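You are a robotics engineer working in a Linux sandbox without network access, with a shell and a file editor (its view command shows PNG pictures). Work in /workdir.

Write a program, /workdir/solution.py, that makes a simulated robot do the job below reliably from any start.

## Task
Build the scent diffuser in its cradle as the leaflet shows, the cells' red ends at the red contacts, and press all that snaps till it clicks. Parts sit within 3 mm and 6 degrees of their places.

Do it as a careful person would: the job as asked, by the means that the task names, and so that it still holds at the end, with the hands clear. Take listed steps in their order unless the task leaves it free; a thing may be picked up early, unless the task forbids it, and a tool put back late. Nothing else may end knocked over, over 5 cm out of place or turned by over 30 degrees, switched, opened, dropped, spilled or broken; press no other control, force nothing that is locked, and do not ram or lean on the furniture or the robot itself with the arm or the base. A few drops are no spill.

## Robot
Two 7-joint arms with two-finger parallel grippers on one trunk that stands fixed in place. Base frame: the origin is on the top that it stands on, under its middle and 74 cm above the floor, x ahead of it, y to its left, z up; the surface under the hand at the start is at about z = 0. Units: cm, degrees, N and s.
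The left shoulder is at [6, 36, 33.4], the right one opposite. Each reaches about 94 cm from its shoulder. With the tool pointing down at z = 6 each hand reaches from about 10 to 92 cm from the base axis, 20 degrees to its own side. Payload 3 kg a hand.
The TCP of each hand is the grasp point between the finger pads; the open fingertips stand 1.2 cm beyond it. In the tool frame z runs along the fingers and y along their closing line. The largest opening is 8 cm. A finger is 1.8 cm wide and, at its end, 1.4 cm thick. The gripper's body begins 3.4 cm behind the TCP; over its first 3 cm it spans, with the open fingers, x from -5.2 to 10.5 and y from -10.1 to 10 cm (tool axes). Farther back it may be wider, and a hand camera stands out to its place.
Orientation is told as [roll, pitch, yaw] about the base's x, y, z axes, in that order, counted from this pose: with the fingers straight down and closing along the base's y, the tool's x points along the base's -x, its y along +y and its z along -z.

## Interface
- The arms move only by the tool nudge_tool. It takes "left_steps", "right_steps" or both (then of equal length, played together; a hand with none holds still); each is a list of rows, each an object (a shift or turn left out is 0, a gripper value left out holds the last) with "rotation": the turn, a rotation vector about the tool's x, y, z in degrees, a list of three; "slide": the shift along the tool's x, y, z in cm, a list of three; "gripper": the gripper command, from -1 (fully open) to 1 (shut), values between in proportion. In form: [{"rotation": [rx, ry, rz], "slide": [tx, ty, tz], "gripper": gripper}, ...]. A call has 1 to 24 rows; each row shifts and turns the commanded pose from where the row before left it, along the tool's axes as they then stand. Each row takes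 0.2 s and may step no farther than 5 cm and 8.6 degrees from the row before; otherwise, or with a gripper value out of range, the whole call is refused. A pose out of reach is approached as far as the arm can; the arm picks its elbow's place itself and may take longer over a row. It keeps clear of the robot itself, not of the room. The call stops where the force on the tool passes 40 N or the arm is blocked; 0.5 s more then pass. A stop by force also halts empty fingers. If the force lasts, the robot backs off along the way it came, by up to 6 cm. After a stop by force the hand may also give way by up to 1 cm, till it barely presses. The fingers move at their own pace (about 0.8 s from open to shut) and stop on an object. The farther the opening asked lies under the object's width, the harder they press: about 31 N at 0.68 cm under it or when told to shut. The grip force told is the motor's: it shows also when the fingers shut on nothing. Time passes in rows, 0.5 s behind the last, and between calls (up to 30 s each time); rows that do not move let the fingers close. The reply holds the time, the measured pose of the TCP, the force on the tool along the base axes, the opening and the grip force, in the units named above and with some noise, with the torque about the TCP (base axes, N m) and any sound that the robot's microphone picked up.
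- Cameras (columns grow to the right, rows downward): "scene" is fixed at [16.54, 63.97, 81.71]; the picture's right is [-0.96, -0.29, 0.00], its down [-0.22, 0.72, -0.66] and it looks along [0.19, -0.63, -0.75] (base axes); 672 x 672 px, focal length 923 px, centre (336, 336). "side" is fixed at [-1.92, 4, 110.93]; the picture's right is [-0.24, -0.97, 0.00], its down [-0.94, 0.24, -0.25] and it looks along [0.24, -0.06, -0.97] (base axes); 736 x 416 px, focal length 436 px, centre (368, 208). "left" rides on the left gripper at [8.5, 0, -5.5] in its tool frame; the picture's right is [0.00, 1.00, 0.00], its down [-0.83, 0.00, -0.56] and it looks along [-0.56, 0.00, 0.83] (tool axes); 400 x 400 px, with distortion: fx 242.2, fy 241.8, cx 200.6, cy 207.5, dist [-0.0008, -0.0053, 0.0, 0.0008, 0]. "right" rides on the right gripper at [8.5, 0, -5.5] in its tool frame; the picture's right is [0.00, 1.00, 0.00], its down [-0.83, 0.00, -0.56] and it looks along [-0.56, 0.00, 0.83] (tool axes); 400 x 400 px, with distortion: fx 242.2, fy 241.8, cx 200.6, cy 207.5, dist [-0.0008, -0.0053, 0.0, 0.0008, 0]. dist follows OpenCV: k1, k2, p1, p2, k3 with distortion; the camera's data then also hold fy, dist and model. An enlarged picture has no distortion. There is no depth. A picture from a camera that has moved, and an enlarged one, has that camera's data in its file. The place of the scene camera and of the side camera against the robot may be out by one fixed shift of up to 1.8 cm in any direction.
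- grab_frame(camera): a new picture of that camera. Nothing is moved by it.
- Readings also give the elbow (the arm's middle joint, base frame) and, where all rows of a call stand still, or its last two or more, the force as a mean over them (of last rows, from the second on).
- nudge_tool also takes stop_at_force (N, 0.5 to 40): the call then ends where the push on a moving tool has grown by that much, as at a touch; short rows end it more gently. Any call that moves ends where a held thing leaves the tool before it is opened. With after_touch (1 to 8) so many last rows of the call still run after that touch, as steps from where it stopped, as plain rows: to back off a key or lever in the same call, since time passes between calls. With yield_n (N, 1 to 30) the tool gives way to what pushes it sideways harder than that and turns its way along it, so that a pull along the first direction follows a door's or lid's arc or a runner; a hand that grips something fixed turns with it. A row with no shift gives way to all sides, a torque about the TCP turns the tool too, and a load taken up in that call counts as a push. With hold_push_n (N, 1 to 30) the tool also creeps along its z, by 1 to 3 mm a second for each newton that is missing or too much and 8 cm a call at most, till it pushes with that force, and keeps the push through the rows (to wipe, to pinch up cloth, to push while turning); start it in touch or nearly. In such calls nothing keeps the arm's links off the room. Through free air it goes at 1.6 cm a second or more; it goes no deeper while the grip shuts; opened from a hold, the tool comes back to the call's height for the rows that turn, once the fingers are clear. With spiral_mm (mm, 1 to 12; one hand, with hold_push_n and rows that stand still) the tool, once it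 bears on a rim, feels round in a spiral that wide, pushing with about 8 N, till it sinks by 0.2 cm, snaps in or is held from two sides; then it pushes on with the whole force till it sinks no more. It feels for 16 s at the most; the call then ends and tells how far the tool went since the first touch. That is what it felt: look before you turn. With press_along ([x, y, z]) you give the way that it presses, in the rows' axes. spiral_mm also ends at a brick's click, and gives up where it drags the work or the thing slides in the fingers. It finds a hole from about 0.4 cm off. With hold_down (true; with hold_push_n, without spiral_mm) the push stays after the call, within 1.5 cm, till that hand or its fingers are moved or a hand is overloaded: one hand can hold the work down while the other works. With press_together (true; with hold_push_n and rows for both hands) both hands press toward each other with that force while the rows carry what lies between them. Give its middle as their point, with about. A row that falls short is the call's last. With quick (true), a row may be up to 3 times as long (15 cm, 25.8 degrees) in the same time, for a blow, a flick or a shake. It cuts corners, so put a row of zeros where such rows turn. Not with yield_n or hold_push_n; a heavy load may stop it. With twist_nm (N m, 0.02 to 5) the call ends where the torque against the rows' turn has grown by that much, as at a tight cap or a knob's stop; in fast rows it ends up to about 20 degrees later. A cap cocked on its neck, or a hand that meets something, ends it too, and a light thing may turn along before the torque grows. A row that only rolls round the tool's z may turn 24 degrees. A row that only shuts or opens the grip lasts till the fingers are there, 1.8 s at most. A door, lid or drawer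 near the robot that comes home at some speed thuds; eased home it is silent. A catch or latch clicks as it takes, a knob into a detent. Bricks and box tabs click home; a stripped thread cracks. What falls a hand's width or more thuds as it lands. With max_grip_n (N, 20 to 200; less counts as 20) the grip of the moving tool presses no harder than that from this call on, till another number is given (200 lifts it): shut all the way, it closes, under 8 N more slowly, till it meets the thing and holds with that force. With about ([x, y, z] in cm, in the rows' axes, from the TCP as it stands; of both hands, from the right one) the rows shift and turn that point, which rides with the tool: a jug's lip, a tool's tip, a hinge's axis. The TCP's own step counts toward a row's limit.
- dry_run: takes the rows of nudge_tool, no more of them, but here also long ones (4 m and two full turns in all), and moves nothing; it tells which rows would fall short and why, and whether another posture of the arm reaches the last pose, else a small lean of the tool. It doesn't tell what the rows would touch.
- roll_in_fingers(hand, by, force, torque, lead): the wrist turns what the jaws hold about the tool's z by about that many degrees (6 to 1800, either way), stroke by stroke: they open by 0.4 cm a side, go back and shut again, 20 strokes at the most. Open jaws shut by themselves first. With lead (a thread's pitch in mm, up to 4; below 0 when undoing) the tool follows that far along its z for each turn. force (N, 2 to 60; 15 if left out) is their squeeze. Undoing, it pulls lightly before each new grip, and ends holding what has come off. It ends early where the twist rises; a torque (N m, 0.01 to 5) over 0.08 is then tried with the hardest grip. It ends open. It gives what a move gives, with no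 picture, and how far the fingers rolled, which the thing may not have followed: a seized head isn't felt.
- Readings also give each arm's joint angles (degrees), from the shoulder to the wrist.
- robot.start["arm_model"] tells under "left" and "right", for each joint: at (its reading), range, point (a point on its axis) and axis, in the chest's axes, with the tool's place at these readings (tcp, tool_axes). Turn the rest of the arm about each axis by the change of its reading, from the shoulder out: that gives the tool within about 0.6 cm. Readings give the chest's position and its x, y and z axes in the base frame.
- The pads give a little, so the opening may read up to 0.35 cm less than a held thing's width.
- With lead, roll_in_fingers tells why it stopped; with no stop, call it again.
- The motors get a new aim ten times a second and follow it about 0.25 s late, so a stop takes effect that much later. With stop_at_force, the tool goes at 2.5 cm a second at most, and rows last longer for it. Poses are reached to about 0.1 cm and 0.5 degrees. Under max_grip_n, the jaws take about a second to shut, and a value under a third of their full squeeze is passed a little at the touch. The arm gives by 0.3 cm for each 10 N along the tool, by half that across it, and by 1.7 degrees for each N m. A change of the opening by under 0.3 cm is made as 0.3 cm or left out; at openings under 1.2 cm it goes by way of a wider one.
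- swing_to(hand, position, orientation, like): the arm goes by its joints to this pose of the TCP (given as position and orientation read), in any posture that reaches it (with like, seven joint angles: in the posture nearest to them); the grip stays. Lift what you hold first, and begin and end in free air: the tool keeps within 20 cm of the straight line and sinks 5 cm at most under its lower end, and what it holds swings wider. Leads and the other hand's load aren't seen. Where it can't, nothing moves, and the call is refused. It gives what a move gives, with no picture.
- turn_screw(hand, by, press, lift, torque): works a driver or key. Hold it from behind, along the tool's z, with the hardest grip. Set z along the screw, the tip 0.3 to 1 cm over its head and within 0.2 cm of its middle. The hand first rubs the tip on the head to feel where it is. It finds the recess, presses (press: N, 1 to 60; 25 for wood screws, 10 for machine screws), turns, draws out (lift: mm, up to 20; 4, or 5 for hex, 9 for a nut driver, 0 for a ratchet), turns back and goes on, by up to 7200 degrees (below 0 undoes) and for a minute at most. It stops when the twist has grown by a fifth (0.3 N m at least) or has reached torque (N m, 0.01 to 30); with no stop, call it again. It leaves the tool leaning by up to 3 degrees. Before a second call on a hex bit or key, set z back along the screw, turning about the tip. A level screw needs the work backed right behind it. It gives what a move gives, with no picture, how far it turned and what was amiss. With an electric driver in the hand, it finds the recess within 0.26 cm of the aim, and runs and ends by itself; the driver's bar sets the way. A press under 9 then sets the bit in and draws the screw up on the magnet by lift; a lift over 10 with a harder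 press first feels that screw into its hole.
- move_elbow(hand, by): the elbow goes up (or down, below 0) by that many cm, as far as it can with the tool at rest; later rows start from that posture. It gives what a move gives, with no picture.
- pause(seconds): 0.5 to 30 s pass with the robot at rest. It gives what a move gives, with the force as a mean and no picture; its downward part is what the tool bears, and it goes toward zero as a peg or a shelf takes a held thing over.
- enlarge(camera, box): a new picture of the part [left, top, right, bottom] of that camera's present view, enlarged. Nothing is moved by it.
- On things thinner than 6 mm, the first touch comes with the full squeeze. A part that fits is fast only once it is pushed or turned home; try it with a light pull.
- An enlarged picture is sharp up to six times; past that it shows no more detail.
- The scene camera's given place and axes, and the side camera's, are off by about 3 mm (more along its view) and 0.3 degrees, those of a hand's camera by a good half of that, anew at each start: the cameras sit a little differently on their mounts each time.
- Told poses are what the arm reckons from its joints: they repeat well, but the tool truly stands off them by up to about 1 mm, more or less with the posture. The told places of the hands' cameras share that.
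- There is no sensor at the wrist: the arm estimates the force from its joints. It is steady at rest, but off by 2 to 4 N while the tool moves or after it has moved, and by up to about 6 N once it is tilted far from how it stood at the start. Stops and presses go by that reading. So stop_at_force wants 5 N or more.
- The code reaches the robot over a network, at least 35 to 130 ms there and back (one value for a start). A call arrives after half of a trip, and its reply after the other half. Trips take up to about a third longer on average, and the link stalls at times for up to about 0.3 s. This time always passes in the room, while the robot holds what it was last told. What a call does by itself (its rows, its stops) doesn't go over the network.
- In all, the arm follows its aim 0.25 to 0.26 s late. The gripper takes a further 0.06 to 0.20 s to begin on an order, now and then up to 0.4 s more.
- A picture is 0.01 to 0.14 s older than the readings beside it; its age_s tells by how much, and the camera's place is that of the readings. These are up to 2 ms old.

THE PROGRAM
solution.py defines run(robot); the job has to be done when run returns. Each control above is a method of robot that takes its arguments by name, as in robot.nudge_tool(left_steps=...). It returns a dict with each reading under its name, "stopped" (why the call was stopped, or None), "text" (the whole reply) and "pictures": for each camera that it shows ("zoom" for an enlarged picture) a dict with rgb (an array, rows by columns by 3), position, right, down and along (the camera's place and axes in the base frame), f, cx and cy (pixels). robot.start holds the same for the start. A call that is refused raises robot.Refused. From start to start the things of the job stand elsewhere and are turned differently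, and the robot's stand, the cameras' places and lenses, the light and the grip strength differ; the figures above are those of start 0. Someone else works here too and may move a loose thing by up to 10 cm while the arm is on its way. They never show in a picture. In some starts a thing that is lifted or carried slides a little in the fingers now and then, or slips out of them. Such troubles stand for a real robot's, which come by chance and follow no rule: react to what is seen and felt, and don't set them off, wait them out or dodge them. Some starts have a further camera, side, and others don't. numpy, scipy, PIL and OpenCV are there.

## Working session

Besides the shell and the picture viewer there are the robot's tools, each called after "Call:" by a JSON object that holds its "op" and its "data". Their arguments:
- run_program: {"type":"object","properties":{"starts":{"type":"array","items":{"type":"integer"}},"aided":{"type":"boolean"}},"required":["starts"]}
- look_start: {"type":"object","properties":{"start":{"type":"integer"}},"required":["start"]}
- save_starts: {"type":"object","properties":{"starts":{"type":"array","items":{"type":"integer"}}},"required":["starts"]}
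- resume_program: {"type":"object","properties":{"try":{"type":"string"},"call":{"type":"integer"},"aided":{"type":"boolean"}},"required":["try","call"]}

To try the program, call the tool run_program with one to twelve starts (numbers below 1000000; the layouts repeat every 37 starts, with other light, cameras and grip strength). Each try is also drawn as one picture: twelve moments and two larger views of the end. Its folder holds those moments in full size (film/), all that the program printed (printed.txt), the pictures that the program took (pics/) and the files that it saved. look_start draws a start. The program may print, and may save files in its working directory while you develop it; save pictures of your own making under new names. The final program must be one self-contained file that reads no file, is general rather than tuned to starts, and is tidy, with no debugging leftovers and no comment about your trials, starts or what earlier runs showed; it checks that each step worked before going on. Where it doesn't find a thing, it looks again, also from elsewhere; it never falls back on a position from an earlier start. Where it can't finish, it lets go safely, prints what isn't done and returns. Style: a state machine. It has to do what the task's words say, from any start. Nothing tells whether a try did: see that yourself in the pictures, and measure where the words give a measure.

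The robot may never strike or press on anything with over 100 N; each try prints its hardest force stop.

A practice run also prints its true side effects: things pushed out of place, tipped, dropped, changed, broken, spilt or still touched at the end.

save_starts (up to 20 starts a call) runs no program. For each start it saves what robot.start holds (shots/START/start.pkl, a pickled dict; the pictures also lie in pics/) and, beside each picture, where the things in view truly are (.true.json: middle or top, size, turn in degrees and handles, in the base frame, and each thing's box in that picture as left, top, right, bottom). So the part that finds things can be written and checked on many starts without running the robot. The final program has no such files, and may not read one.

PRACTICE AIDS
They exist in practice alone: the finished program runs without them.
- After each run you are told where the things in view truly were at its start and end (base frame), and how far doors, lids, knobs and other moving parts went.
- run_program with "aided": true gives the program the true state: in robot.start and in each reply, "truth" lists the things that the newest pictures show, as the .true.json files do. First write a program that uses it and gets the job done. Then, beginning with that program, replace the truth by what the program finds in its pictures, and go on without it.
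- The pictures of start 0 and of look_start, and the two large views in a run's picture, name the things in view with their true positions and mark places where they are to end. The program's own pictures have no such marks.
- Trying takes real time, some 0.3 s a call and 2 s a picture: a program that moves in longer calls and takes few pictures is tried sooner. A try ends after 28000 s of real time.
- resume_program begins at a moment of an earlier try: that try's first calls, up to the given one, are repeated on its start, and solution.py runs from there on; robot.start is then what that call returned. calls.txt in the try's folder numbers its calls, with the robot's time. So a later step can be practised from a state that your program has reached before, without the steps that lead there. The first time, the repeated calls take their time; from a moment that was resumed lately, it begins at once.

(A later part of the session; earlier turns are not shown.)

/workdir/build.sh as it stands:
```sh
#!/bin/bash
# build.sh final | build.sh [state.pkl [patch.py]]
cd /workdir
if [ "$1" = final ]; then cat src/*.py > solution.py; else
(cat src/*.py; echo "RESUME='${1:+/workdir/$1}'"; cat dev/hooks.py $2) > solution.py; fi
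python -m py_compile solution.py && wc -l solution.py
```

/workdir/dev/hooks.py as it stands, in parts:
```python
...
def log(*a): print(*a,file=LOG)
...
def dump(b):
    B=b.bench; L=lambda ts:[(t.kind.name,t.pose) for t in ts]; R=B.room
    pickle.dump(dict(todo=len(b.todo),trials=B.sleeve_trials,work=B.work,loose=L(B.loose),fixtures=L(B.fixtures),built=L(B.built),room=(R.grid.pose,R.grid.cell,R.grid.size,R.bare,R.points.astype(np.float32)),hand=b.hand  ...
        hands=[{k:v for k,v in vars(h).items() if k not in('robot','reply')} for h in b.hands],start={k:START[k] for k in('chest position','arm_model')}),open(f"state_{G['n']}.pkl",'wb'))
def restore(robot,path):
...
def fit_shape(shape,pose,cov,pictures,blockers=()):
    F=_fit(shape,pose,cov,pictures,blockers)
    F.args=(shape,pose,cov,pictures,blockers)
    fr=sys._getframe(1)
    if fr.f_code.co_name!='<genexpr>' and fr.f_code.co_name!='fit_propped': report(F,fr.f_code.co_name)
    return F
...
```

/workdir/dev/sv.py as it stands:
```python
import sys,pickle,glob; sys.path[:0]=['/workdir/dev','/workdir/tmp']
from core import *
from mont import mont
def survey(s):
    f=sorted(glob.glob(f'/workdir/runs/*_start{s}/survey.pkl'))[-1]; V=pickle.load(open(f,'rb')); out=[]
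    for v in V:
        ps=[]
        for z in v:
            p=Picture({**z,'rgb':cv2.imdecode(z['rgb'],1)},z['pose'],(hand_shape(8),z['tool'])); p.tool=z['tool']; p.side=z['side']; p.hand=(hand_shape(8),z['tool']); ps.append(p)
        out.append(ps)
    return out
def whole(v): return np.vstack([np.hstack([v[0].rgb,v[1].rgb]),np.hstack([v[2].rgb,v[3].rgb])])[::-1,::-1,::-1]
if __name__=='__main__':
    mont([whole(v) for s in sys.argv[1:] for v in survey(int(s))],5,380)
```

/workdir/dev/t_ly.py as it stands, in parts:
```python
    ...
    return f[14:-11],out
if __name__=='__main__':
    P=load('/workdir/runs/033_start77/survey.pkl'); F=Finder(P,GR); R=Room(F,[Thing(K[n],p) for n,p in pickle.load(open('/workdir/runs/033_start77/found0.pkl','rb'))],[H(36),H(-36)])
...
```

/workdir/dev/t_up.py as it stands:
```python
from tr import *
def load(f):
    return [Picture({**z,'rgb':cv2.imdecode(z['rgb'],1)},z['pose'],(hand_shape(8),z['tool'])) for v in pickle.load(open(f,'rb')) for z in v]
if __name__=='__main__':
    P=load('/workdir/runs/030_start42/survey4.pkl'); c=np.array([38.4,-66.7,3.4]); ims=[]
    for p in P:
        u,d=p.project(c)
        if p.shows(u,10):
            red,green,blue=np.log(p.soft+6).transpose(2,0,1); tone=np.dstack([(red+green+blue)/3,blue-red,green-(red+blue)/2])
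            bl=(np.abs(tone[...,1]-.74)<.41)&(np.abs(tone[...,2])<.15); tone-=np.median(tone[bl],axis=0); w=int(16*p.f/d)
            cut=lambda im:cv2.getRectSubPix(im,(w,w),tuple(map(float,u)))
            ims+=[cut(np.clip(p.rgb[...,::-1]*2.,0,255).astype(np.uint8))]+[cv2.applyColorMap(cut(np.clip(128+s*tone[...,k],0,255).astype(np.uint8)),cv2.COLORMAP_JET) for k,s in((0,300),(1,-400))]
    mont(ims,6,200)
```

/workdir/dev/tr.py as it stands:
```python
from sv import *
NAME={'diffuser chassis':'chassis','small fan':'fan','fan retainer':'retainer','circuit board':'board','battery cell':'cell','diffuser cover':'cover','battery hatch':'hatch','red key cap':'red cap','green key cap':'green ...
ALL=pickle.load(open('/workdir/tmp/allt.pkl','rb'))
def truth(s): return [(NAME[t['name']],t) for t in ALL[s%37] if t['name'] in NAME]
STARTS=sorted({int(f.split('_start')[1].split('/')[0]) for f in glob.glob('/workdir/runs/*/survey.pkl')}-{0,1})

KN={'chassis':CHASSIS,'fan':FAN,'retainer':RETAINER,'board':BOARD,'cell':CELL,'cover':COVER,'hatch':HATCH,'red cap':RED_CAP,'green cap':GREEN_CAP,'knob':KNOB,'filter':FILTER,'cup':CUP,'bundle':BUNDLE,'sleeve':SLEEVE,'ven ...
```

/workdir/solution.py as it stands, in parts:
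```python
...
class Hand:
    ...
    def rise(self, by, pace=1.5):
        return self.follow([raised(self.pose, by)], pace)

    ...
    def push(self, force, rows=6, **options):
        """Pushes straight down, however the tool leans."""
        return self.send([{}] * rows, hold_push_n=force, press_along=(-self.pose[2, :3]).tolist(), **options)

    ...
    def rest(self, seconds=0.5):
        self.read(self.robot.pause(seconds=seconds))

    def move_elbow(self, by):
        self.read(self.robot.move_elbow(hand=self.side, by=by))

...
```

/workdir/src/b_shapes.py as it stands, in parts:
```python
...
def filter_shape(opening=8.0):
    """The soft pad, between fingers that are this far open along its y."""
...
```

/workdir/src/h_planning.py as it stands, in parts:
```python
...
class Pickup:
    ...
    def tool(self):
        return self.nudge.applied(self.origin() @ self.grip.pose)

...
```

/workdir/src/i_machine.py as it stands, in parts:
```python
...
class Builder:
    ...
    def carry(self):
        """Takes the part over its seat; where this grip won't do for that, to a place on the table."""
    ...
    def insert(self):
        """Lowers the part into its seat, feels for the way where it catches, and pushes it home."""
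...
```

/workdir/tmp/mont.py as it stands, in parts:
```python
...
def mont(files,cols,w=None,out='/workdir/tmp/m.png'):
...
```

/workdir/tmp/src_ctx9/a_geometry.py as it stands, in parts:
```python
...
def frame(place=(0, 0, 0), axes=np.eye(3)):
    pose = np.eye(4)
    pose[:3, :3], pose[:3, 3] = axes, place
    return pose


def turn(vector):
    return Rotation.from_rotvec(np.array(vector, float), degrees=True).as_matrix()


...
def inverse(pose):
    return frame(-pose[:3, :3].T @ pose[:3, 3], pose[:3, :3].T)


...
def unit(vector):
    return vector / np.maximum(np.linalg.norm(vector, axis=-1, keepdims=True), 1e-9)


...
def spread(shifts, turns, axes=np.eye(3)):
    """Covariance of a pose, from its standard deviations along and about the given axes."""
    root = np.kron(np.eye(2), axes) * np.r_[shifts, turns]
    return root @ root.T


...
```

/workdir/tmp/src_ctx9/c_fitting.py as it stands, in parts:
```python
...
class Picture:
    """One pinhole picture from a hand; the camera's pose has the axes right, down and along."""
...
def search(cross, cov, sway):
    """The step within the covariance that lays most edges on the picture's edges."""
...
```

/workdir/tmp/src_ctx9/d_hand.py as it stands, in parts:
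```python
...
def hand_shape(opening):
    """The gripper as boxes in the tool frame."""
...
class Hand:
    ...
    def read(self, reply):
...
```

View /workdir/tmp/m.png

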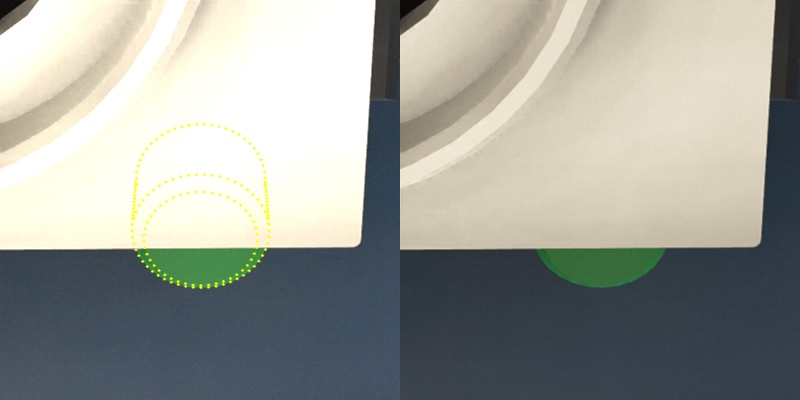

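```bash
cd /workdir && for d in runs/03[3-9]_start*; do grep -h -B2 "TRUE filter pad" $d/log.txt | grep -v "^--" | head -3 | grep -o "off\[.*\]\|TRUE filter pad.*\|F\[[^]]*\]\|w[0-9.]*" | tr '\n' ' ' | sed "s|^|${d#runs/} |"; echo; done | grep TRUE | cut -c1-150; python - <<'E'
import cv2,glob,numpy as np,pickle,sys
sys.path.insert(0,'tmp'); from mont import mont
ims=[]
for n in ('092','094','096'):
    f=glob.glob(f'runs/039_start83/f{n}_*.jpg')[0]; im=cv2.imread(f)
    if n=='092': T=[im[:400,:400],im[:400,400:800],im[:400,800:],im[400:,:400]]; im=np.vstack([np.hstack([T[0],T[2]]),np.hstack([T[1],T[3]])])
    ims.append(im)
mont(ims,3,420)
E
```

```text
033_start101 F[ 0.3 -0.8  0.3] w5.98 F[ 0.2 -0.9  0.4] w7.99 TRUE filter pad [13.3  15.72 -0.1 ] y-85 t0  
033_start105 w TRUE filter pad [ 5.46 -0.15  4.3 ] y-42 t0  
033_start116 w F[ 2.3 -1.2  2.4] w2.85 off[ 0.12 -0.01  0.36] TRUE filter pad [5.47 0.01 4.3 ] y172 t0  
033_start74 w TRUE filter pad [5.27 0.08 4.3 ] y-33 t0  
033_start75 w4.67 TRUE filter pad [ 5.42 -0.21  4.3 ] y26 t0  
033_start77 w F[0.1 0.1 1.5] w2.89 off[0.03 0.04 0.27] TRUE filter pad [5.57 0.1  4.3 ] y140 t0  
033_start78 w TRUE filter pad [5.66 0.27 4.5 ] y47 t8  
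039_start83 w F[ 0.8 -0.7  0.6] w2.78 off[-0.02 -0.06  0.58] TRUE filter pad [ 5.79 -0.44  4.6 ] y171 t17  
039_start84 w w F[-0.4 -1.1  1.1] w2.86 TRUE filter pad [-22.23   5.57  -0.1 ] y89 t0  
039_start87 w TRUE filter pad [5.59 0.1  4.3 ] y-130 t0  
039_start88 w4.75 TRUE filter pad [5.6  0.08 4.3 ] y4 t0  
039_start89 w w F[ 0.1 -0.5 -0.9] w2.7 TRUE filter pad [40.85 26.42 -0.1 ] y-85 t0  
039_start90 w F[-0.6 -1.1  0.8] w2.76 off[-0.03 -0.05  0.26] TRUE filter pad [5.42 0.02 4.3 ] y-12 t0  
039_start91 w F[0.9 0.3 0.3] w2.71 off[-0.05  0.    0.12] TRUE filter pad [5.52 0.13 4.3 ] y93 t0  
039_start92 w F[1.3 0.5 3.6] w2.85 off[ 0.03 -0.03  0.01] TRUE filter pad [5.58 0.25 4.3 ] y-132 t0  
039_start95 w TRUE filter pad [5.66 0.12 4.3 ] y-168 t0  
```

View /workdir/tmp/m.png

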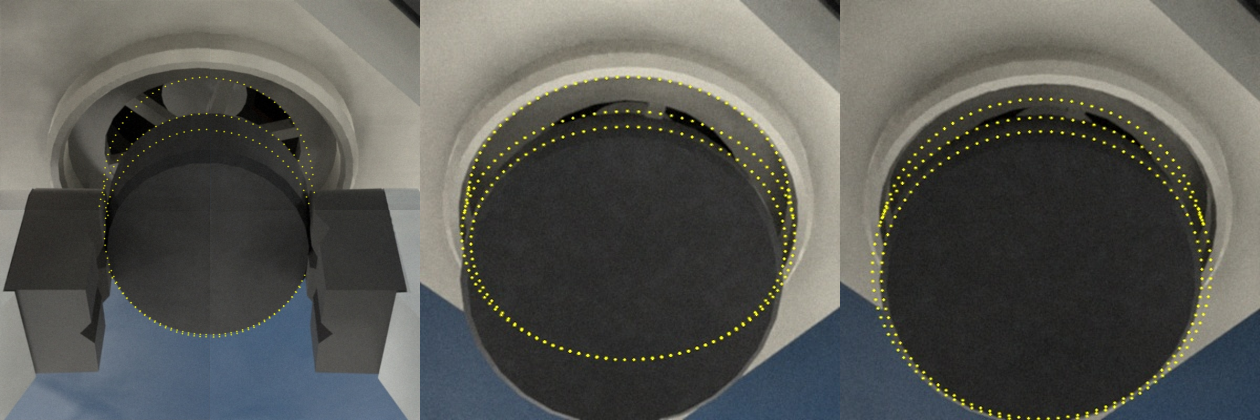

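```bash
cd /workdir/dev && cat > t_pad2.py <<'E'
from t_up import *
def un(z): return Picture({**z,'rgb':cv2.imdecode(z['rgb'],1)},z['pose'],(hand_shape(z['opening']),z['tool']))
def shp(opening,sx,sy=None):
    s=filter_shape(); share=(opening+0.16)/3.94; st=(sx,sy or share,1); half=opening/2
    s.points,s.tangents=s.points*st,unit(s.tangents*st); s.cones,s.flanks=[(0,0,half,0,half,.9),(0,0,half,.9,0,.9)],[]; return s
ims=[]
for f in sorted(glob.glob('/workdir/runs/03[3-9]*/f*pad_align_held.pkl'))[1::2]:
    pose,cov,fp,sup,pics,bl,built=pickle.load(open(f,'rb')); o=pics[0]['opening']; pics=[un(z) for z in pics]; tool=pics[0].hand[1]
    Fs=[fit_shape(shp(o,sx),pose,spread((.2,.06,.04),(.5,.7,.01),tool[:3,:3]),pics,[pics[0].hand]) for sx in (.95,1,1.04,1.08,1.12,1.16)]
    k=np.argmax([F.support for F in Fs])
    print(f[14:].split('/')[0],f'w{o:.2f}',np.array([F.support for F in Fs]).round(2),(inverse(tool)@fp)[:3,3].round(2),(inverse(tool)@Fs[k].pose)[:3,3].round(2))
E
python t_pad2.py
```

```text
033_start101 w2.89 [0.32 0.38 0.54 0.48 0.44 0.41] [-0.24 -0.06  1.81] [-0.11 -0.06  1.74]
033_start105 w2.85 [0.21 0.28 0.29 0.45 0.42 0.35] [-0.25  0.    1.84] [-0.21  0.    1.83]
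033_start116 w2.85 [0.25 0.34 0.32 0.43 0.44 0.42] [-0.74 -0.06  1.81] [-0.89 -0.04  1.86]
033_start74 w2.74 [0.35 0.51 0.48 0.46 0.45 0.45] [0.16 0.   2.01] [0.25 0.   1.99]
033_start75 w2.87 [0.22 0.28 0.29 0.4  0.43 0.39] [-0.57  0.03  2.1 ] [-0.56  0.03  2.09]
033_start77 w2.89 [0.31 0.52 0.53 0.49 0.45 0.43] [-0.39  0.03  1.8 ] [-0.6   0.03  1.85]
033_start78 w2.77 [0.26 0.27 0.34 0.43 0.42 0.39] [-0.37 -0.02  1.96] [-0.27 -0.03  1.89]
039_start83 w2.78 [0.42 0.51 0.37 0.42 0.41 0.4 ] [0.11 0.04 1.63] [-0.31  0.03  1.75]
039_start84 w2.88 [0.28 0.32 0.47 0.41 0.38 0.37] [-0.24  0.08  1.85] [-0.11  0.08  1.78]
039_start87 w2.83 [0.2  0.23 0.29 0.43 0.41 0.36] [-0.1   0.01  1.81] [-0.13  0.01  1.82]
039_start88 w2.73 [0.21 0.24 0.24 0.33 0.34 0.39] [ 0.06 -0.02  1.72] [ 0.07 -0.02  1.71]
039_start89 w2.72 [0.31 0.56 0.58 0.52 0.5  0.41] [-0.35 -0.02  2.02] [-0.39 -0.02  2.03]
039_start90 w2.76 [0.24 0.25 0.3  0.45 0.46 0.46] [-0.02  0.03  1.72] [-0.03  0.03  1.72]
039_start91 w2.71 [0.19 0.22 0.27 0.46 0.42 0.42] [0.26 0.   1.78] [0.32 0.   1.73]
039_start92 w2.85 [0.31 0.55 0.51 0.47 0.45 0.46] [0.34 0.02 1.93] [0.37 0.02 1.91]
039_start95 w2.89 [0.51 0.52 0.49 0.45 0.44 0.43] [ 0.13 -0.01  1.98] [ 0.23 -0.01  1.96]
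```

```bash
cd /workdir && sed -n '/== step 9/,$p' runs/039_start85/log.txt | grep -v "leaflet" | cut -c1-220 | head -22; echo; grep -n -B7 -A7 "passed" runs/039_start88/log.txt | cut -c1-220 | head -40
```

```text
== step 9 red key cap call 713 t 664 real 994
  plan cap left cost 0.3 at [23.64 -4.79  1.4 ] yaw -180 lean 0 final True call 713
    069_cap_approach_at s0.29 n154 p1 d[-0.13  0.06 -0.03 -0.01  0.    0.  ] #0 of [0.29 0.29]
  !! approach: the red key cap is not where it was call 719 t 672 (array([23.68, -4.78,  5.25]), 7.96, [21.6, 24.6, 37.5, 143.9, -42.3, 21.6, -82.7])
  found 8/8 in 13s cap(40,-1)0.49 cap(51,-29)0.49 sleeve(47,-22)0.39 knob(37,15)0.38 bundle(41,-29)0.35 cup(29,-32)0.26 pad(39,5)0.25 cap(24,-5)0.18
  plan cap left cost 0.3 at [23.62 -4.82  1.4 ] yaw -180 lean 0 final True call 770
    070_cap_approach_at s0.30 n153 p1 d[-0.13  0.09 -0.04 -0.   -0.01  0.  ] #0 of [0.3  0.14]
  !! approach: the red key cap is not where it was call 776 t 741 (array([23.65, -4.87,  5.3 ]), 7.96, [33.3, 21.3, 27.6, 145.0, -31.4, 18.7, -90.9])
  found 8/8 in 12s cap(51,-29)0.50 cap(40,-1)0.50 sleeve(47,-22)0.40 knob(37,15)0.38 bundle(41,-29)0.36 cup(29,-32)0.26 pad(39,5)0.25 cap(24,-5)0.08
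  found 8/8 in 15s cap(51,-29)0.48 cap(40,-1)0.48 bundle(41,-29)0.40 sleeve(47,-22)0.39 knob(37,15)0.34 pad(39,5)0.29 cup(29,-32)0.26 cap(24,-5)0.07
  plan cap left cost 0.3 at [23.6  -4.84  1.4 ] yaw -180 lean 0 final True call 881
    071_cap_approach_at s0.29 n154 p1 d[-0.06  0.1  -0.02 -0.   -0.01  0.  ] #0 of [0.29 0.29]
  !! approach: the red key cap is not where it was call 887 t 862 (array([23.69, -4.89,  5.28]), 7.96, [30.1, 22.1, 30.2, 144.8, -34.5, 18.9, -88.3])
  found 8/8 in 14s cap(40,-1)0.51 cap(51,-29)0.45 knob(37,15)0.38 sleeve(47,-22)0.37 bundle(41,-29)0.37 cup(29,-32)0.26 pad(39,5)0.25 cap(24,-5)0.03
  found 8/8 in 16s cap(40,-1)0.48 cap(51,-29)0.47 bundle(41,-29)0.40 sleeve(47,-22)0.39 knob(37,15)0.35 pad(39,5)0.30 cup(30,-32)0.26 cap(24,-5)0.03
  plan cap left cost 0.3 at [23.61 -4.84  1.4 ] yaw -180 lean 0 final True call 992
    072_cap_approach_at s0.31 n154 p1 d[-0.05  0.12 -0.08 -0.01 -0.01 -0.  ] #0 of [0.31 0.31]
  !! approach: the red key cap is not where it was call 998 t 990 (array([23.63, -4.88,  5.35]), 7.96, [46.9, 19.0, 16.1, 146.3, -18.3, 15.9, -99.8])
  found 8/8 in 14s cap(40,-1)0.51 cap(51,-29)0.48 sleeve(47,-22)0.40 knob(37,15)0.38 bundle(41,-29)0.37 cup(29,-32)0.27 pad(39,5)0.25 cap(24,-5)0.01
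  found 8/8 in 16s cap(40,-1)0.48 cap(51,-29)0.47 bundle(41,-29)0.40 sleeve(47,-22)0.39 knob(37,15)0.32 pad(39,5)0.27 cup(29,-32)0.26 cap(24,-5)0.01
  plan cap left cost 0.3 at [23.61 -4.8   1.4 ] yaw -180 lean 0 final True call 1103
    073_cap_approach_at s0.28 n154 p1 d[-0.06  0.08 -0.03 -0.01  0.01 -0.  ] #0 of [0.28 0.28]

6-    003_chassis_approach_at s0.51 n1493 p4 d[ 0.08  0.29  0.04 -0.04  0.06 -0.01]
7-    004_chassis_carry_held s0.46 n951 p4 d[ 0.01 -0.06  0.02  0.09 -0.05  0.  ]
8-  carry cost 2.1 seat [19.1, 21.1, 22.0, 144.6, 38.3, 6.7, -88.6]
9-    005_chassis_align_held s0.43 n950 p4 d[ 0.01  0.06 -0.06 -0.5  -0.05  0.16] #0 of [0.43 0.43 0.42 0.17]
10-    006_chassis_align_work s0.63 n405 p4 d[-0.01  0.23 -0.05 -0.02  0.05  0.03]
11-    007_chassis_align_held s0.46 n948 p4 d[-0.03 -0.06  0.04  0.48  0.01 -0.1 ]
12-     # 102  row 8 (right hand): touch  F[-0.5 -1.2 -0.6] w5.73 off[-0.01 -0.03  0.09]
13:     # 103 push 10 row 6 (right hand): the force on the tool passed its limit at 86 N (the readings are from after the stop)  F[12.2  3.5 -3.1] w5.75 off[-0.07 -0.05 -0.08]
14:     # 104  row 1 (right hand): the force on the tool passed its limit at 92 N (the readings are from after the stop)  F[ 1.4 -3.2  5.3] w6.74 off[-0.02 -0.1  -0.08]
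15-     ~ moved #106 insert chassis [29.4 -6.   6.1] y-90.0 t0 -> [29.5 -6.   2.2] y-90.0 t0
16-    008_chassis_check_check s0.52 n1298 p4 d[ 0.   -0.07  0.09  0.07 -0.02 -0.08]
17-    TRUE chassis [ 0.13 -0.07  1.6 ] y0 t0 
18-== step 1 fan call 110 t 121 real 366
19-  plan fan right cost 0.1 at [ 43.7  -20.61   1.4 ] yaw -258 lean 0 final True call 110
20-    009_fan_approach_at s0.65 n294 p4 d[-0.02  0.17 -0.05  0.15  0.07 -1.44]
21-    010_fan_carry_held s0.72 n254 p4 d[ 0.01  0.05 -0.03  0.4  -0.16  0.37]
```

```bash
cd /workdir && sed -n '/== step 5/,$p' runs/039_start96/log.txt | grep -v "leaflet" | cut -c1-220 | head -60
```

```text
== step 5 cell call 367 t 362 real 581
  plan cell left cost 0.1 at [42.   13.84  1.65] yaw -12 lean 0 final True call 367
    040_cell_approach_at s0.77 n185 p4 d[-0.02 -0.08 -0.1   0.06  0.26 -0.37]
    041_cell_carry_held s0.76 n114 p4 d[-0.02 -0.03  0.   -0.03 -0.07 -0.26]
  carry cost 0.4 seat [48.0, 6.5, -1.0, 162.2, -0.3, 11.6, -42.5]
    042_cell_align_held s0.72 n113 p4 d[-0.    0.02  0.02  0.01  0.16  0.07]
    043_cell_align_work s0.46 n1130 p4 d[-0.03 -0.08 -0.03 -0.    0.14  0.05]
    044_cell_align_held s0.76 n113 p4 d[-0.   -0.01 -0.01 -0.01 -0.18 -0.1 ]
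    045_cell_align_work s0.45 n1314 p4 d[-0.01  0.01 -0.04  0.04  0.12  0.01]
     # 422  row 10 (left hand): touch  F[0.1 0.8 1.2] w1.28 off[-0.03 -0.03  0.51]
     # 423 push 8   F[-0.9  5.6  9. ] w1.28 off[-0.02 -0.05  0.5 ]
     # 424 push 12 row 6 (left hand): it sank and bears again, or is held from two sides {'the left tool went since the first touch': [0.11, 0.12, -0.07]} F[-2.7  0.3  2.5] w1.28 off[0.1  0.08 0.42]
  !! insert: the part doesn't go in call 424 t 411 (array([30.72,  9.6 ,  4.11]), 1.28, [46.2, 13.4, 0.5, 160.9, -0.5, 5.8, -42.3])
     ~ moved #426 recover chassis [29.5  4.   2.2] y-90.0 t0 -> [31.1  4.6  2.9] y-86.0 t0
     ~ moved #426 recover fan [29.5 -1.4  2.6] y-180.0 t0 -> [31.5 -0.8  3.3] y-176.0 t0
     ~ moved #426 recover circuit board [29.6  3.9  4. ] y-90.0 t0 -> [31.1  4.6  4.7] y-86.0 t0
     ~ moved #426 recover fan retainer [27.9  0.1  3.6] y79.0 t0 -> [29.7  0.7  4.3] y83.0 t0
     ~ moved #426 recover fan retainer [31.1 -3.1  3.6] y177.0 t0 -> [33.1 -2.3  4.3] y-179.0 t0
    046_cell_carry_held s0.64 n115 p4 d[-0.07 -0.02  0.04 -0.02 -0.49  0.28]
  carry cost 0.4 seat [46.8, 6.4, -0.1, 161.8, -3.2, 12.6, -40.2]
    047_cell_align_held s0.73 n110 p4 d[ 0.13  0.04 -0.08  0.06  0.65 -0.17] #1 of [0.67 0.73 0.34 0.22]
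    048_cell_align_work s0.26 n1169 p4 d[-0.03  0.13 -0.04 -0.01 -0.01 -0.11]
  !! align: the work doesn't show call 441 t 416 (array([30.61,  9.52,  7.16]), 1.28, [46.8, 6.4, -0.1, 161.8, -3.2, 12.6, -40.2])
    049_cell_carry_held s0.78 n111 p4 d[-0.01  0.    0.01  0.   -0.06 -0.05]
  carry cost 6.3 stage [38.5 12.   0. ] [46.8, 6.4, -0.1, 161.8, -3.2, 12.6, -40.2]
    050_cell_set_down_held s0.79 n111 p4 d[-0.07 -0.    0.02 -0.   -0.12  0.07]
    TRUE cell [-8.24  8.98  0.1 ] y-10 t0 
  plan cell right cost 0.0 at [38.5  12.    1.65] yaw 80 lean 0 final True call 460
    051_cell_approach_at s0.74 n185 p4 d[-0.02  0.09 -0.11 -0.13  0.02  0.38]
    052_cell_carry_held s0.73 n110 p4 d[-0.06 -0.    0.04 -0.   -0.26  0.02]
  carry cost 0.2 seat [37.9, 24.0, 21.4, 133.0, -20.1, 26.2, -14.1]
    053_cell_align_held s0.72 n114 p4 d[-0.04 -0.    0.04 -0.01 -0.01  0.16]
    054_cell_align_work s0.18 n1240 p4 d[ 0.05  0.09  0.03  0.04  0.01 -0.13]
  !! align: the work doesn't show call 502 t 473 (array([30.58,  9.28,  7.2 ]), 1.28, [37.9, 24.0, 21.4, 133.0, -20.1, 26.2, -14.1])
    055_cell_carry_held s0.71 n115 p4 d[ 0.03 -0.01 -0.02 -0.01  0.12 -0.12]
  carry cost 8.3 stage [38.5 12.   0. ] [37.9, 24.0, 21.4, 133.0, -20.1, 26.2, -14.1]
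    056_cell_set_down_held s0.74 n113 p4 d[ 0.    0.05  0.02  0.04 -0.13 -0.05]
    TRUE cell [-8.04  8.98  0.1 ] y-10 t0 
  plan cell right cost 0.4 at [38.5 12.   1.9] yaw 80 lean 22 final True call 519
    057_cell_approach_at s0.73 n185 p4 d[-0.02 -0.17 -0.09 -0.16  0.03 -0.27]
    058_cell_carry_held s0.68 n117 p2 d[-0.01  0.01  0.04  0.01  0.08 -0.08]
  carry cost 2.1 seat [46.0, 29.8, 18.5, 117.8, -22.6, 55.8, -9.7]
    059_cell_align_held s0.66 n116 p2 d[-0.01  0.03 -0.02  0.02  0.1   0.12]
    060_cell_align_work s0.18 n938 p4 d[-0.01 -0.04 -0.   -0.02  0.01 -0.08]
  !! align: the work doesn't show call 552 t 512 (array([30.6 ,  9.42,  7.46]), 1.28, [46.0, 29.8, 18.5, 117.8, -22.6, 55.8, -9.7])
    061_cell_carry_held s0.65 n115 p2 d[ 0.02 -0.    0.01 -0.01 -0.02  0.13]
  carry cost 8.7 stage [38.5 12.   0. ] [46.0, 29.8, 18.5, 117.8, -22.6, 55.8, -9.7]
    062_cell_set_down_held s0.68 n117 p2 d[-0.03 -0.02  0.01 -0.02 -0.18  0.06]
    TRUE cell [-8.24  8.98  0.1 ] y-10 t0 
  plan cell left cost 0.4 at [38.5 12.   1.9] yaw -100 lean 22 final True call 566
    063_cell_approach_at s0.64 n189 p2 d[-0.02 -0.   -0.09  0.08 -0.02 -0.65]
    064_cell_carry_held s0.70 n114 p2 d[ 0.03 -0.06 -0.02 -0.03  0.74 -0.43]
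  carry cost 2.0 seat [12.3, 12.3, 36.1, 150.2, -33.2, 40.8, -12.3]
    065_cell_align_held s0.70 n117 p2 d[-0.01 -0.01 -0.   -0.01  0.25  0.17]
    066_cell_align_work s0.25 n1178 p4 d[ 0.06  0.14 -0.01  0.01  0.01  0.47]
  !! align: the work doesn't show call 602 t 565 (array([30.69,  9.52,  7.36]), 1.28, [12.3, 12.3, 36.1, 150.2, -33.2, 40.8, -12.3])
    067_cell_carry_held s0.71 n116 p2 d[ 0.01 -0.   -0.    0.    0.09 -0.07]
  carry cost 11.3 stage [38.5 12.   0. ] [12.3, 12.3, 36.1, 150.2, -33.2, 40.8, -12.3]
    068_cell_set_down_held s0.69 n119 p2 d[-0.02 -0.01  0.01 -0.01 -0.21 -0.05]
    TRUE cell [-8.14  8.98  0.1 ] y-11 t0 
```

```bash
cd /workdir/dev && cat > t_sing.py <<'E'
from tr import *
import re
D=pickle.load(open(sorted(glob.glob('/workdir/runs/039_start88/state_*.pkl'))[0],'rb')); M=D['start']['arm_model']
def jac(side,q):
    m=M[side]; T=np.eye(4); A=[];Pn=[]
    for at,p,a,qq in zip(m['at'],m['point'],m['axis'],q):
        p,a=np.array(p,float),np.array(a,float); A.append(T[:3,:3]@a); Pn.append(carry(T,p)); R=turn(a*(qq-at)); T=T@frame(p-R@p,R)
    tcp=carry(T,m['tcp']); return np.array([np.r_[np.cross(a,tcp-p)/100,a*.2] for a,p in zip(A,Pn)]).T,tcp
if __name__=='__main__':
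    print(M['right']['range'])
    rows=[]
    for f in sorted(glob.glob('/workdir/runs/03[0-9]*/log.txt')):
        L=open(f).read().split('\n'); side=None
        for i,l in enumerate(L):
            if l.startswith('  plan '): side=l.split()[2]; nm=l.split()[1]
            if l.startswith('  carry cost') and 'seat' in l:
                q=eval(l[l.index('['):]); J,_=jac(side,q); s=np.linalg.svd(J)[1][-1]; seg=[]
                for k in L[i+1:]:
                    if k.startswith(('==','  plan','  carry')): break
                    seg.append(k)
                lat=[np.hypot(*np.array(m.group(1).split(),float)[:2]) for k in seg if 'push' in k for m in [re.search(r'F\[([^]]*)\]',k)] if m]
                flag=' '.join(sorted({w for k in seg for w in ('passed','go in','push 12','push 24','push 30') if w in k}))
                rows.append((s,q[5],max(lat,default=0),f[14:-8],nm,side[0],q,flag))
    rows.sort(); print(len(rows))
    for r in rows[:22]: print(f'{r[0]:.3f} lat{r[2]:4.1f}',r[3].replace('start',''),r[4],r[5],np.round(r[6]).astype(int).tolist(),r[7])
    S=np.array([r[:3] for r in rows]); print(np.percentile(S[:,0],[5,10,25,50,75]).round(3),np.percentile(S[:,1],[5,10,25,50,75]))
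    print('flagged'); 
    for r in rows[22:]:
        if 'passed' in r[7] or 'go in' in r[7] or r[2]>7: print(f'{r[0]:.3f} lat{r[2]:4.1f}',r[3].replace('start',''),r[4],r[5],np.round(r[6]).astype(int).tolist(),r[7])
E
python t_sing.py
```

```text
[[-164.0, 164.0], [-99.0, 99.0], [-164.0, 164.0], [6.0, 174.0], [-164.0, 164.0], [-33.0, 179.0], [-209.0, 119.0]]
637
0.014 lat 4.5 033_77 retainer r [-133, 0, 101, 166, -2, 36, -1] 
0.014 lat 1.4 033_77 retainer r [-67, 1, 31, 172, -4, 6, -151] 
0.017 lat 3.5 039_89 cup r [-19, 0, 66, 166, 4, 14, -46] 
0.019 lat 1.4 030_49 board l [-4, 6, 39, 168, -22, 8, -122] 
0.019 lat 0.0 039_96 cell l [-1, 12, 55, 160, 74, 0, -111] 
0.020 lat 2.4 033_75 retainer r [-33, 1, -2, 172, -6, 7, -149] 
0.021 lat 2.9 031_68 cell l [14, 3, 24, 169, -8, 9, -43] push 12
0.022 lat 4.5 031_102 hatch r [65, 24, 12, 130, 92, 2, -107] 
0.023 lat 0.0 039_96 cell l [29, 7, 23, 163, 36, 5, -74] 
0.023 lat 0.0 039_96 cell l [6, 8, 40, 165, 14, 3, -58] 
0.023 lat 0.0 031_64 cover l [-2, 15, 62, 150, 76, 2, -109] 
0.024 lat 2.7 039_89 cap l [70, 15, -1, 148, 50, 2, -56] 
0.024 lat 0.0 031_64 cover l [-2, 15, 62, 150, 75, 2, -109] 
0.024 lat 0.0 031_64 cover l [-2, 15, 62, 150, 75, 2, -109] 
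0.024 lat 0.0 031_64 cover l [-2, 14, 62, 150, 75, 2, -109] 
0.024 lat 0.0 031_64 cover l [-2, 15, 62, 150, 76, 2, -109] 
0.024 lat 0.0 031_64 cover l [-2, 15, 62, 150, 76, 2, -109] 
0.024 lat 5.5 039_90 cup l [54, 15, 7, 152, -25, -3, 13] 
0.024 lat 0.0 031_64 cover l [-2, 15, 62, 150, 75, 2, -109] 
0.024 lat 0.0 031_64 cover l [-2, 14, 62, 150, 76, 2, -109] 
0.024 lat 0.0 031_64 cover l [-3, 15, 62, 150, 77, 2, -111] 
0.024 lat 0.8 030_65 board l [22, 5, 29, 167, -12, 10, 64] 
[0.026 0.033 0.049 0.067 0.083] [ 7.26 11.96 17.6  26.6  37.6 ]
flagged
0.032 lat 7.4 030_44 cup r [23, 0, 23, 167, 1, 13, -45] 
0.034 lat 5.7 039_96 cell l [48, 6, -1, 162, 0, 12, -42] go in push 12
0.039 lat12.7 039_88 chassis r [19, 21, 22, 145, 38, 7, -89] passed
0.041 lat 7.3 033_101 cover l [0, 15, 48, 152, 0, 7, -44] 
0.044 lat 4.4 033_105 cover l [-14, 13, 47, 151, 16, 12, -74] passed
0.044 lat15.4 033_116 cover l [65, 62, 2, 54, -2, 64, -22] 
0.046 lat 9.6 033_100 cover l [52, 65, 29, 54, -29, 67, -13] 
0.046 lat 8.5 030_44 cell r [79, 13, -18, 152, 15, 16, -43] 
0.047 lat12.2 031_63 cover l [52, 64, 28, 55, -28, 66, -13] 
0.048 lat 7.2 030_57 cover l [63, 61, 6, 57, -6, 62, -21] 
0.055 lat 7.7 033_78 hatch l [19, 15, 34, 149, -24, 21, -104] 
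0.056 lat11.8 031_62 cover l [-14, 20, 49, 147, -7, 12, -52] 
0.056 lat 9.8 033_105 retainer r [61, 16, -4, 146, 5, 18, -67] push 24
0.056 lat10.0 030_44 hatch r [46, 11, 10, 150, -6, 21, -29] 
0.056 lat 7.9 031_68 retainer r [63, 16, -5, 146, 6, 18, -68] 
0.059 lat 7.5 033_101 hatch r [41, 14, 22, 147, -14, 22, -15] 
0.061 lat 9.2 031_62 retainer l [35, 18, 19, 143, -17, 21, -20] push 24 push 30
0.063 lat13.8 033_116 knob l [48, 64, 38, 66, -39, 63, 87] 
0.063 lat12.4 030_42 knob l [50, 62, 34, 66, -35, 62, 86] 
0.064 lat 9.3 033_116 board l [48, 66, 38, 66, -41, 61, 88] 
0.064 lat11.4 030_57 knob l [46, 65, 42, 66, -43, 64, 90] push 24
0.064 lat 9.5 033_101 retainer l [50, 20, 14, 140, -12, 21, -92] 
0.066 lat 7.3 033_100 retainer r [-13, -3, -2, 170, -1, 27, 0] 
0.067 lat 8.2 031_64 retainer l [39, 22, 24, 138, -23, 23, -83] 
0.067 lat 7.4 030_57 retainer r [-11, -2, -5, 170, 1, 27, -2] 
0.067 lat 8.3 031_63 knob l [37, 77, 66, 64, -67, 74, 95] 
0.068 lat 8.6 031_79 cell l [54, 44, 16, 107, 6, 6, -31] push 12
0.070 lat 8.8 030_42 cover l [65, 56, -4, 69, 15, 42, -36] 
0.070 lat 8.1 030_49 cup r [76, 19, -12, 137, 8, 25, -34] 
0.071 lat11.2 039_95 retainer r [59, 22, 5, 135, -6, 23, -52] 
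0.071 lat 7.6 033_78 retainer l [44, 23, 18, 135, -18, 24, -87] 
0.072 lat 7.9 033_105 cap r [25, 1, 34, 145, -1, 35, -48] 
0.073 lat 8.1 039_83 retainer l [39, 24, 23, 134, -21, 25, -85] push 24
0.074 lat 9.0 039_87 cap r [35, -6, 21, 152, 4, 33, -72] 
0.075 lat 7.7 039_88 cover l [43, 18, 10, 134, -7, 28, -31] 
0.076 lat 8.5 039_89 cover l [56, 18, -3, 133, 2, 29, -38] push 24 push 30
0.076 lat 9.3 030_39 cap r [50, -10, 13, 158, 4, 32, 24] 
0.076 lat 8.2 039_83 cover l [59, 18, -5, 133, 3, 29, -38] 
0.077 lat 8.6 031_62 cap l [54, -2, 4, 148, 0, 33, 4] 
0.077 lat 9.1 033_116 hatch l [56, 50, 16, 82, 1, 55, -114] 
0.077 lat 7.9 030_56 retainer l [28, 27, 33, 133, -32, 28, -78] 
0.077 lat 7.4 039_91 retainer l [28, 27, 33, 133, -31, 28, -79] 
0.078 lat11.3 030_42 hatch l [47, 52, 27, 82, -10, 55, -108] 
0.078 lat 8.2 030_49 cap r [46, 24, 18, 130, -15, 28, 1] 
0.078 lat 9.2 030_56 cup l [54, 22, 9, 131, -6, 28, 14] 
0.078 lat 8.4 039_84 sleeve l [50, 40, 26, 84, -19, 60, 81] 
0.080 lat 7.2 039_92 cup l [77, 14, -18, 142, 5, 33, -17] 
0.081 lat 9.8 039_83 retainer l [57, 26, 6, 126, -6, 27, -97] 
0.081 lat12.5 039_85 retainer l [49, 27, 13, 126, -14, 28, -93] push 24
0.082 lat 7.5 033_77 hatch r [-88, -38, 95, 162, 43, 59, -40] 
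0.083 lat 8.4 033_74 cap r [20, -20, 30, 165, 19, 34, -3] 
0.083 lat 8.4 030_44 cap r [17, -22, 34, 166, 22, 34, -5] 
0.083 lat14.2 039_84 retainer l [57, 48, 16, 87, -7, 49, 73] push 24 push 30
0.083 lat12.2 039_84 retainer l [58, 50, 12, 85, 9, 40, -76] push 24 push 30
0.084 lat 8.9 039_88 sleeve l [24, 10, 40, 130, -8, 44, -35] 
0.084 lat 7.2 030_56 retainer l [31, 30, 30, 126, -28, 30, -82] 
0.084 lat10.2 030_49 cap r [56, 7, 6, 136, 0, 37, -45] 
0.085 lat 8.2 033_78 cap r [37, -18, 11, 166, 7, 32, 6] 
0.085 lat 9.3 033_100 hatch l [43, 52, 34, 88, -34, 51, -1] 
0.085 lat 7.4 033_116 cell l [48, 51, 29, 88, -30, 49, -2] 
0.086 lat 9.2 030_44 retainer l [39, 29, 23, 125, -22, 31, -87] push 24
0.086 lat 8.8 030_49 knob r [44, 26, 20, 125, -15, 31, -107] 
0.087 lat 7.9 033_78 retainer l [26, 33, 35, 124, -35, 33, -79] push 24
0.090 lat 7.6 030_49 sleeve r [55, 3, 8, 136, -1, 41, -12] 
0.091 lat 8.5 039_89 retainer l [20, 36, 42, 123, -41, 36, -75] push 24
0.092 lat 8.4 039_84 cover r [4, -7, 25, 159, -33, 48, -35] 
0.094 lat 8.3 030_43 retainer l [60, 32, 9, 116, -9, 33, -90] 
0.095 lat 7.2 039_82 cell r [35, 38, 33, 114, -32, 38, -1] 
0.096 lat 8.7 030_43 retainer l [50, 39, 18, 105, -19, 38, -86] push 24 push 30
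0.098 lat 8.7 030_43 cover l [55, 28, 4, 115, -2, 37, -29] push 24
0.104 lat 9.2 033_74 retainer l [66, 28, -3, 119, 9, 55, 11] 
0.108 lat 7.6 039_88 cap r [20, -9, 25, 151, 8, 59, 2] 
0.114 lat 7.2 030_49 cover l [27, 7, 17, 145, -30, 54, -23] push 24
0.123 lat 7.9 033_75 sleeve r [-20, -28, -15, 164, -9, 58, 4] 
```

```bash
cd /workdir && cat > dev/p_sing.py <<'E'
def patch(b):
    h=b.hand=b.hands[1]; r=h.robot
    def say(tag):
        R=h.reply; log(tag,h.pose[:3,3],np.array(R['right_orientation']),'F',np.array(R['right_wrist_force']),'T',np.array(R['right_wrist_torque']),np.array(R['right_joint angles']).round(1),np.array(R['right_elbow']).round(),str(R['stopped'])[:70])
    say('start')
    for k in range(3): h.rest(); say('rest')
    for k in range(4): h.push(10,3); say('push')
    for k in range(3): h.rest(); say('rest')
    h.rise(3); say('up')
    for by in (-4,-4,-4,-4,-4,30): h.move_elbow(by); say(f'elbow {by}')
    def stop(): pass
    return stop
E
./build.sh $(ls runs/039_start88/state_5*.pkl | awk -F_ '{print length($0),$0}' | sort -n | head -1 | cut -d' ' -f2) dev/p_sing.py; grep RESUME= solution.py
```

```text
2190 solution.py
RESUME='/workdir/runs/039_start88/state_51.pkl'
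```

Call:
{"op": "resume_program", "data": {"try": "039_start88", "call": 102}}

```text
start 88: the program crashed; ended at 122 s after 5 calls; force stops 1, the hardest at 86 N; side effects: df chassis is still touched; picture: runs/040_start88/film.png
truly, at the start (base frame, cm): diffuser chassis middle [18.6, 20.3, 1.6], turned -75.0 degrees; small fan middle [43.6, -20.5, 0.5], turned 100.0 degrees; circuit board middle [50.4, -1.0, 1.4], turned 29.0 degrees; filter pad middle [58.0, -38.4, 0.5], turned -151.0 degrees; scented tube bundle middle [40.0, -38.6, 3.4], turned 90.0 degrees; fan retainer middle [44.8, 1.2, 0.5], turned 61.0 degrees; fan retainer middle [35.9, 29.2, 0.5], turned -88.0 degrees; battery cell middle [39.8, 1.7, 0.7], turned -74.0 degrees; battery cell middle [49.1, 15.7, 0.7], turned -177.0 degrees; diffuser cover middle [32.5, -28.5, 1.7], turned -95.0 degrees; battery hatch middle [36.8, 15.6, 0.8], turned 6.0 degrees; speed knob middle [30.3, 17.5, 0.8], turned 104.0 degrees; green key cap middle [38.9, -32.7, 0.6], turned -141.0 degrees; red key cap middle [22.7, -0.6, 0.6], turned -171.0 degrees; turret cup middle [19.7, -30.7, 1.7], turned -172.0 degrees; clear sleeve middle [51.5, -29.3, 2.8], turned 166.0 degrees
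truly, at the end (base frame, cm): diffuser chassis middle [29.5, -6.0, 2.2], turned -90.0 degrees; small fan middle [43.6, -20.5, 0.5], turned 100.0 degrees; circuit board middle [50.4, -1.0, 1.4], turned 29.0 degrees; filter pad middle [58.0, -38.4, 0.5], turned -151.0 degrees; scented tube bundle middle [40.0, -38.6, 3.4], turned 90.0 degrees; fan retainer middle [44.8, 1.2, 0.5], turned 61.0 degrees; fan retainer middle [35.9, 29.2, 0.5], turned -88.0 degrees; battery cell middle [39.8, 1.7, 0.7], turned -74.0 degrees; battery cell middle [49.1, 15.7, 0.7], turned -177.0 degrees; diffuser cover middle [32.5, -28.5, 1.7], turned -95.0 degrees; battery hatch middle [36.8, 15.6, 0.8], turned 6.0 degrees; speed knob middle [30.3, 17.5, 0.8], turned 104.0 degrees; green key cap middle [38.9, -32.7, 0.6], turned -141.0 degrees; red key cap middle [22.7, -0.6, 0.6], turned -171.0 degrees; turret cup middle [19.7, -30.7, 1.7], turned -172.0 degrees; clear sleeve middle [51.5, -29.3, 2.8], turned 166.0 degrees
Traceback (most recent call last):
  File "solution.py", line 2161, in run
    if 'patch' in globals(): state=patch(b) or state
                                   ~~~~~^^^
  File "solution.py", line 2185, in patch
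    for k in range(4): h.push(10,3); say('push')
                       ~~~~~~^^^^^^
  File "solution.py", line 684, in push
    return self.send([{}] * rows, hold_push_n=force, press_along=(-self.pose[2, :3]).tolist(), **options)
           ~~~~~~~~~^^^^^^^^^^^^^^^^^^^^^^^^^^^^^^^^^^^^^^^^^^^^^^^^^^^^^^^^^^^^^^^^^^^^^^^^^^^^^^^^^^^^^
  File "solution.py", line 661, in send
    if self.read(self.robot.nudge_tool(**{f"{self.side}_steps": rows[first:first + 24]}, **options))["stopped"]:
                 ~~~~~~~~~~~~~~~~~~~~~^^^^^^^^^^^^^^^^^^^^^^^^^^^^^^^^^^^^^^^^^^^^^^^^^^^^^^^^^^^^^
  File "solution.py", line 2121, in g
    elif G['state']=='press': ex+=f" z{h.pose[2,3]-b.seat[2,3]:.2f}"
         ~^^^^^^^^^
KeyError: 'state'
```

```bash
cd /workdir && cut -c1-260 runs/040_start88/log.txt | grep -v "^     #"
```

```text
start [29.5  -5.39  2.23] [ -0.5 -16.2  90.2] F [-0.7 -1.  -1.2] T [ 0.05 -0.02 -0.1 ] [  3.7  34.7  52.  155.1  55.6 -19.6 -98.8] [ 28. -28.  57.] None
rest [29.5  -5.4   2.21] [ -0.5 -16.2  90.1] F [-0.3 -1.2 -0.5] T [ 0.11  0.01 -0.2 ] [  3.7  34.7  51.9 155.1  55.6 -19.5 -98.8] [ 28. -28.  57.] None
rest [29.51 -5.4   2.21] [ -0.5 -16.2  90.2] F [-0.2 -1.   0.5] T [-0.01  0.03 -0.1 ] [  3.7  34.7  52.  155.1  55.6 -19.6 -98.8] [ 28. -28.  57.] None
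rest [29.5  -5.4   2.22] [ -0.5 -16.2  90.2] F [-0.3 -0.9  0.2] T [-0.01 -0.01 -0.1 ] [  3.7  34.7  51.9 155.1  55.6 -19.5 -98.8] [ 28. -28.  57.] None
```

```bash
cd /workdir/dev && cat > t_s2.py <<'E'
from t_sing import *
for side,q in [('right',[3.7,34.7,52,155.1,55.6,-19.6,-98.8]),('left',[46.2,13.4,0.5,160.9,-0.5,5.8,-42.3]),('right',[19.1,21.1,22.0,144.6,38.3,6.7,-88.6])]:
    J,t=jac(side,q); U,s,V=np.linalg.svd(J); print(t,s,U[:,-1])
print(M['right']['point'],M['right']['axis'],M['right']['at'],M['right']['tcp'])
E
python t_s2.py; cd ..; sed -i "s/^def patch(b):/def patch(b):\n    G['state']='x'/" dev/p_sing.py; ./build.sh runs/039_start88/state_51.pkl dev/p_sing.py
```

```text
[ 29.509  -5.378 -31.16 ] [0.781 0.695 0.301 0.181 0.104 0.037] [-0.178 -0.206 -0.177  0.849 -0.396 -0.128]
[ 30.693   9.629 -29.276] [0.845 0.647 0.226 0.204 0.107 0.034] [ 0.07   0.065  0.011 -0.671  0.732 -0.07 ]
[ 42.572  -5.868 -27.469] [0.871 0.779 0.267 0.215 0.122 0.039] [ 0.128  0.188  0.118 -0.944  0.2   -0.052]
[[6.0, -36.0, 0.0], [6.0, -36.0, 0.0], [-11.6, -36.04, 26.25], [-4.75, -35.87, 30.84], [32.43, -35.33, 18.19], [32.43, -35.33, 18.19], [41.23, -35.23, 7.49]] [[0.0, 0.0, 1.0], [-0.0024, 1.0, 0.0], [-0.557, -0.0014, 0.8305], [-0.0182, 0.9998, -0.0106], [0.8579, 0.0102, -0.5138], [-0.0127, 0.9999, -0.0013], [-0.0002, -0.0013, -1.0]] [0.14, -33.85, 1.09, 154.76, 0.62, 59.1, 0.76] [41.23, -35.24, -2.51]
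2191 solution.py
```

Call:
{"op": "resume_program", "data": {"try": "039_start88", "call": 102}}

```text
start 88: the program ran to its end; ended at 137 s after 18 calls; force stops 4, the hardest at 86 N; side effects: df chassis is still touched; picture: runs/041_start88/film.png
truly, at the start (base frame, cm): diffuser chassis middle [18.6, 20.3, 1.6], turned -75.0 degrees; small fan middle [43.6, -20.5, 0.5], turned 100.0 degrees; circuit board middle [50.4, -1.0, 1.4], turned 29.0 degrees; filter pad middle [58.0, -38.4, 0.5], turned -151.0 degrees; scented tube bundle middle [40.0, -38.6, 3.4], turned 90.0 degrees; fan retainer middle [44.8, 1.2, 0.5], turned 61.0 degrees; fan retainer middle [35.9, 29.2, 0.5], turned -88.0 degrees; battery cell middle [39.8, 1.7, 0.7], turned -74.0 degrees; battery cell middle [49.1, 15.7, 0.7], turned -177.0 degrees; diffuser cover middle [32.5, -28.5, 1.7], turned -95.0 degrees; battery hatch middle [36.8, 15.6, 0.8], turned 6.0 degrees; speed knob middle [30.3, 17.5, 0.8], turned 104.0 degrees; green key cap middle [38.9, -32.7, 0.6], turned -141.0 degrees; red key cap middle [22.7, -0.6, 0.6], turned -171.0 degrees; turret cup middle [19.7, -30.7, 1.7], turned -172.0 degrees; clear sleeve middle [51.5, -29.3, 2.8], turned 166.0 degrees
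truly, at the end (base frame, cm): diffuser chassis middle [29.5, -6.1, 5.1], turned -90.0 degrees; small fan middle [43.6, -20.5, 0.5], turned 100.0 degrees; circuit board middle [50.4, -1.0, 1.4], turned 29.0 degrees; filter pad middle [58.0, -38.4, 0.5], turned -151.0 degrees; scented tube bundle middle [40.0, -38.6, 3.4], turned 90.0 degrees; fan retainer middle [44.8, 1.2, 0.5], turned 61.0 degrees; fan retainer middle [35.9, 29.2, 0.5], turned -88.0 degrees; battery cell middle [39.8, 1.7, 0.7], turned -74.0 degrees; battery cell middle [49.1, 15.7, 0.7], turned -177.0 degrees; diffuser cover middle [32.5, -28.5, 1.7], turned -95.0 degrees; battery hatch middle [36.8, 15.6, 0.8], turned 6.0 degrees; speed knob middle [30.3, 17.5, 0.8], turned 104.0 degrees; green key cap middle [38.9, -32.7, 0.6], turned -141.0 degrees; red key cap middle [22.7, -0.6, 0.6], turned -171.0 degrees; turret cup middle [19.7, -30.7, 1.7], turned -172.0 degrees; clear sleeve middle [51.5, -29.3, 2.8], turned 166.0 degrees
```

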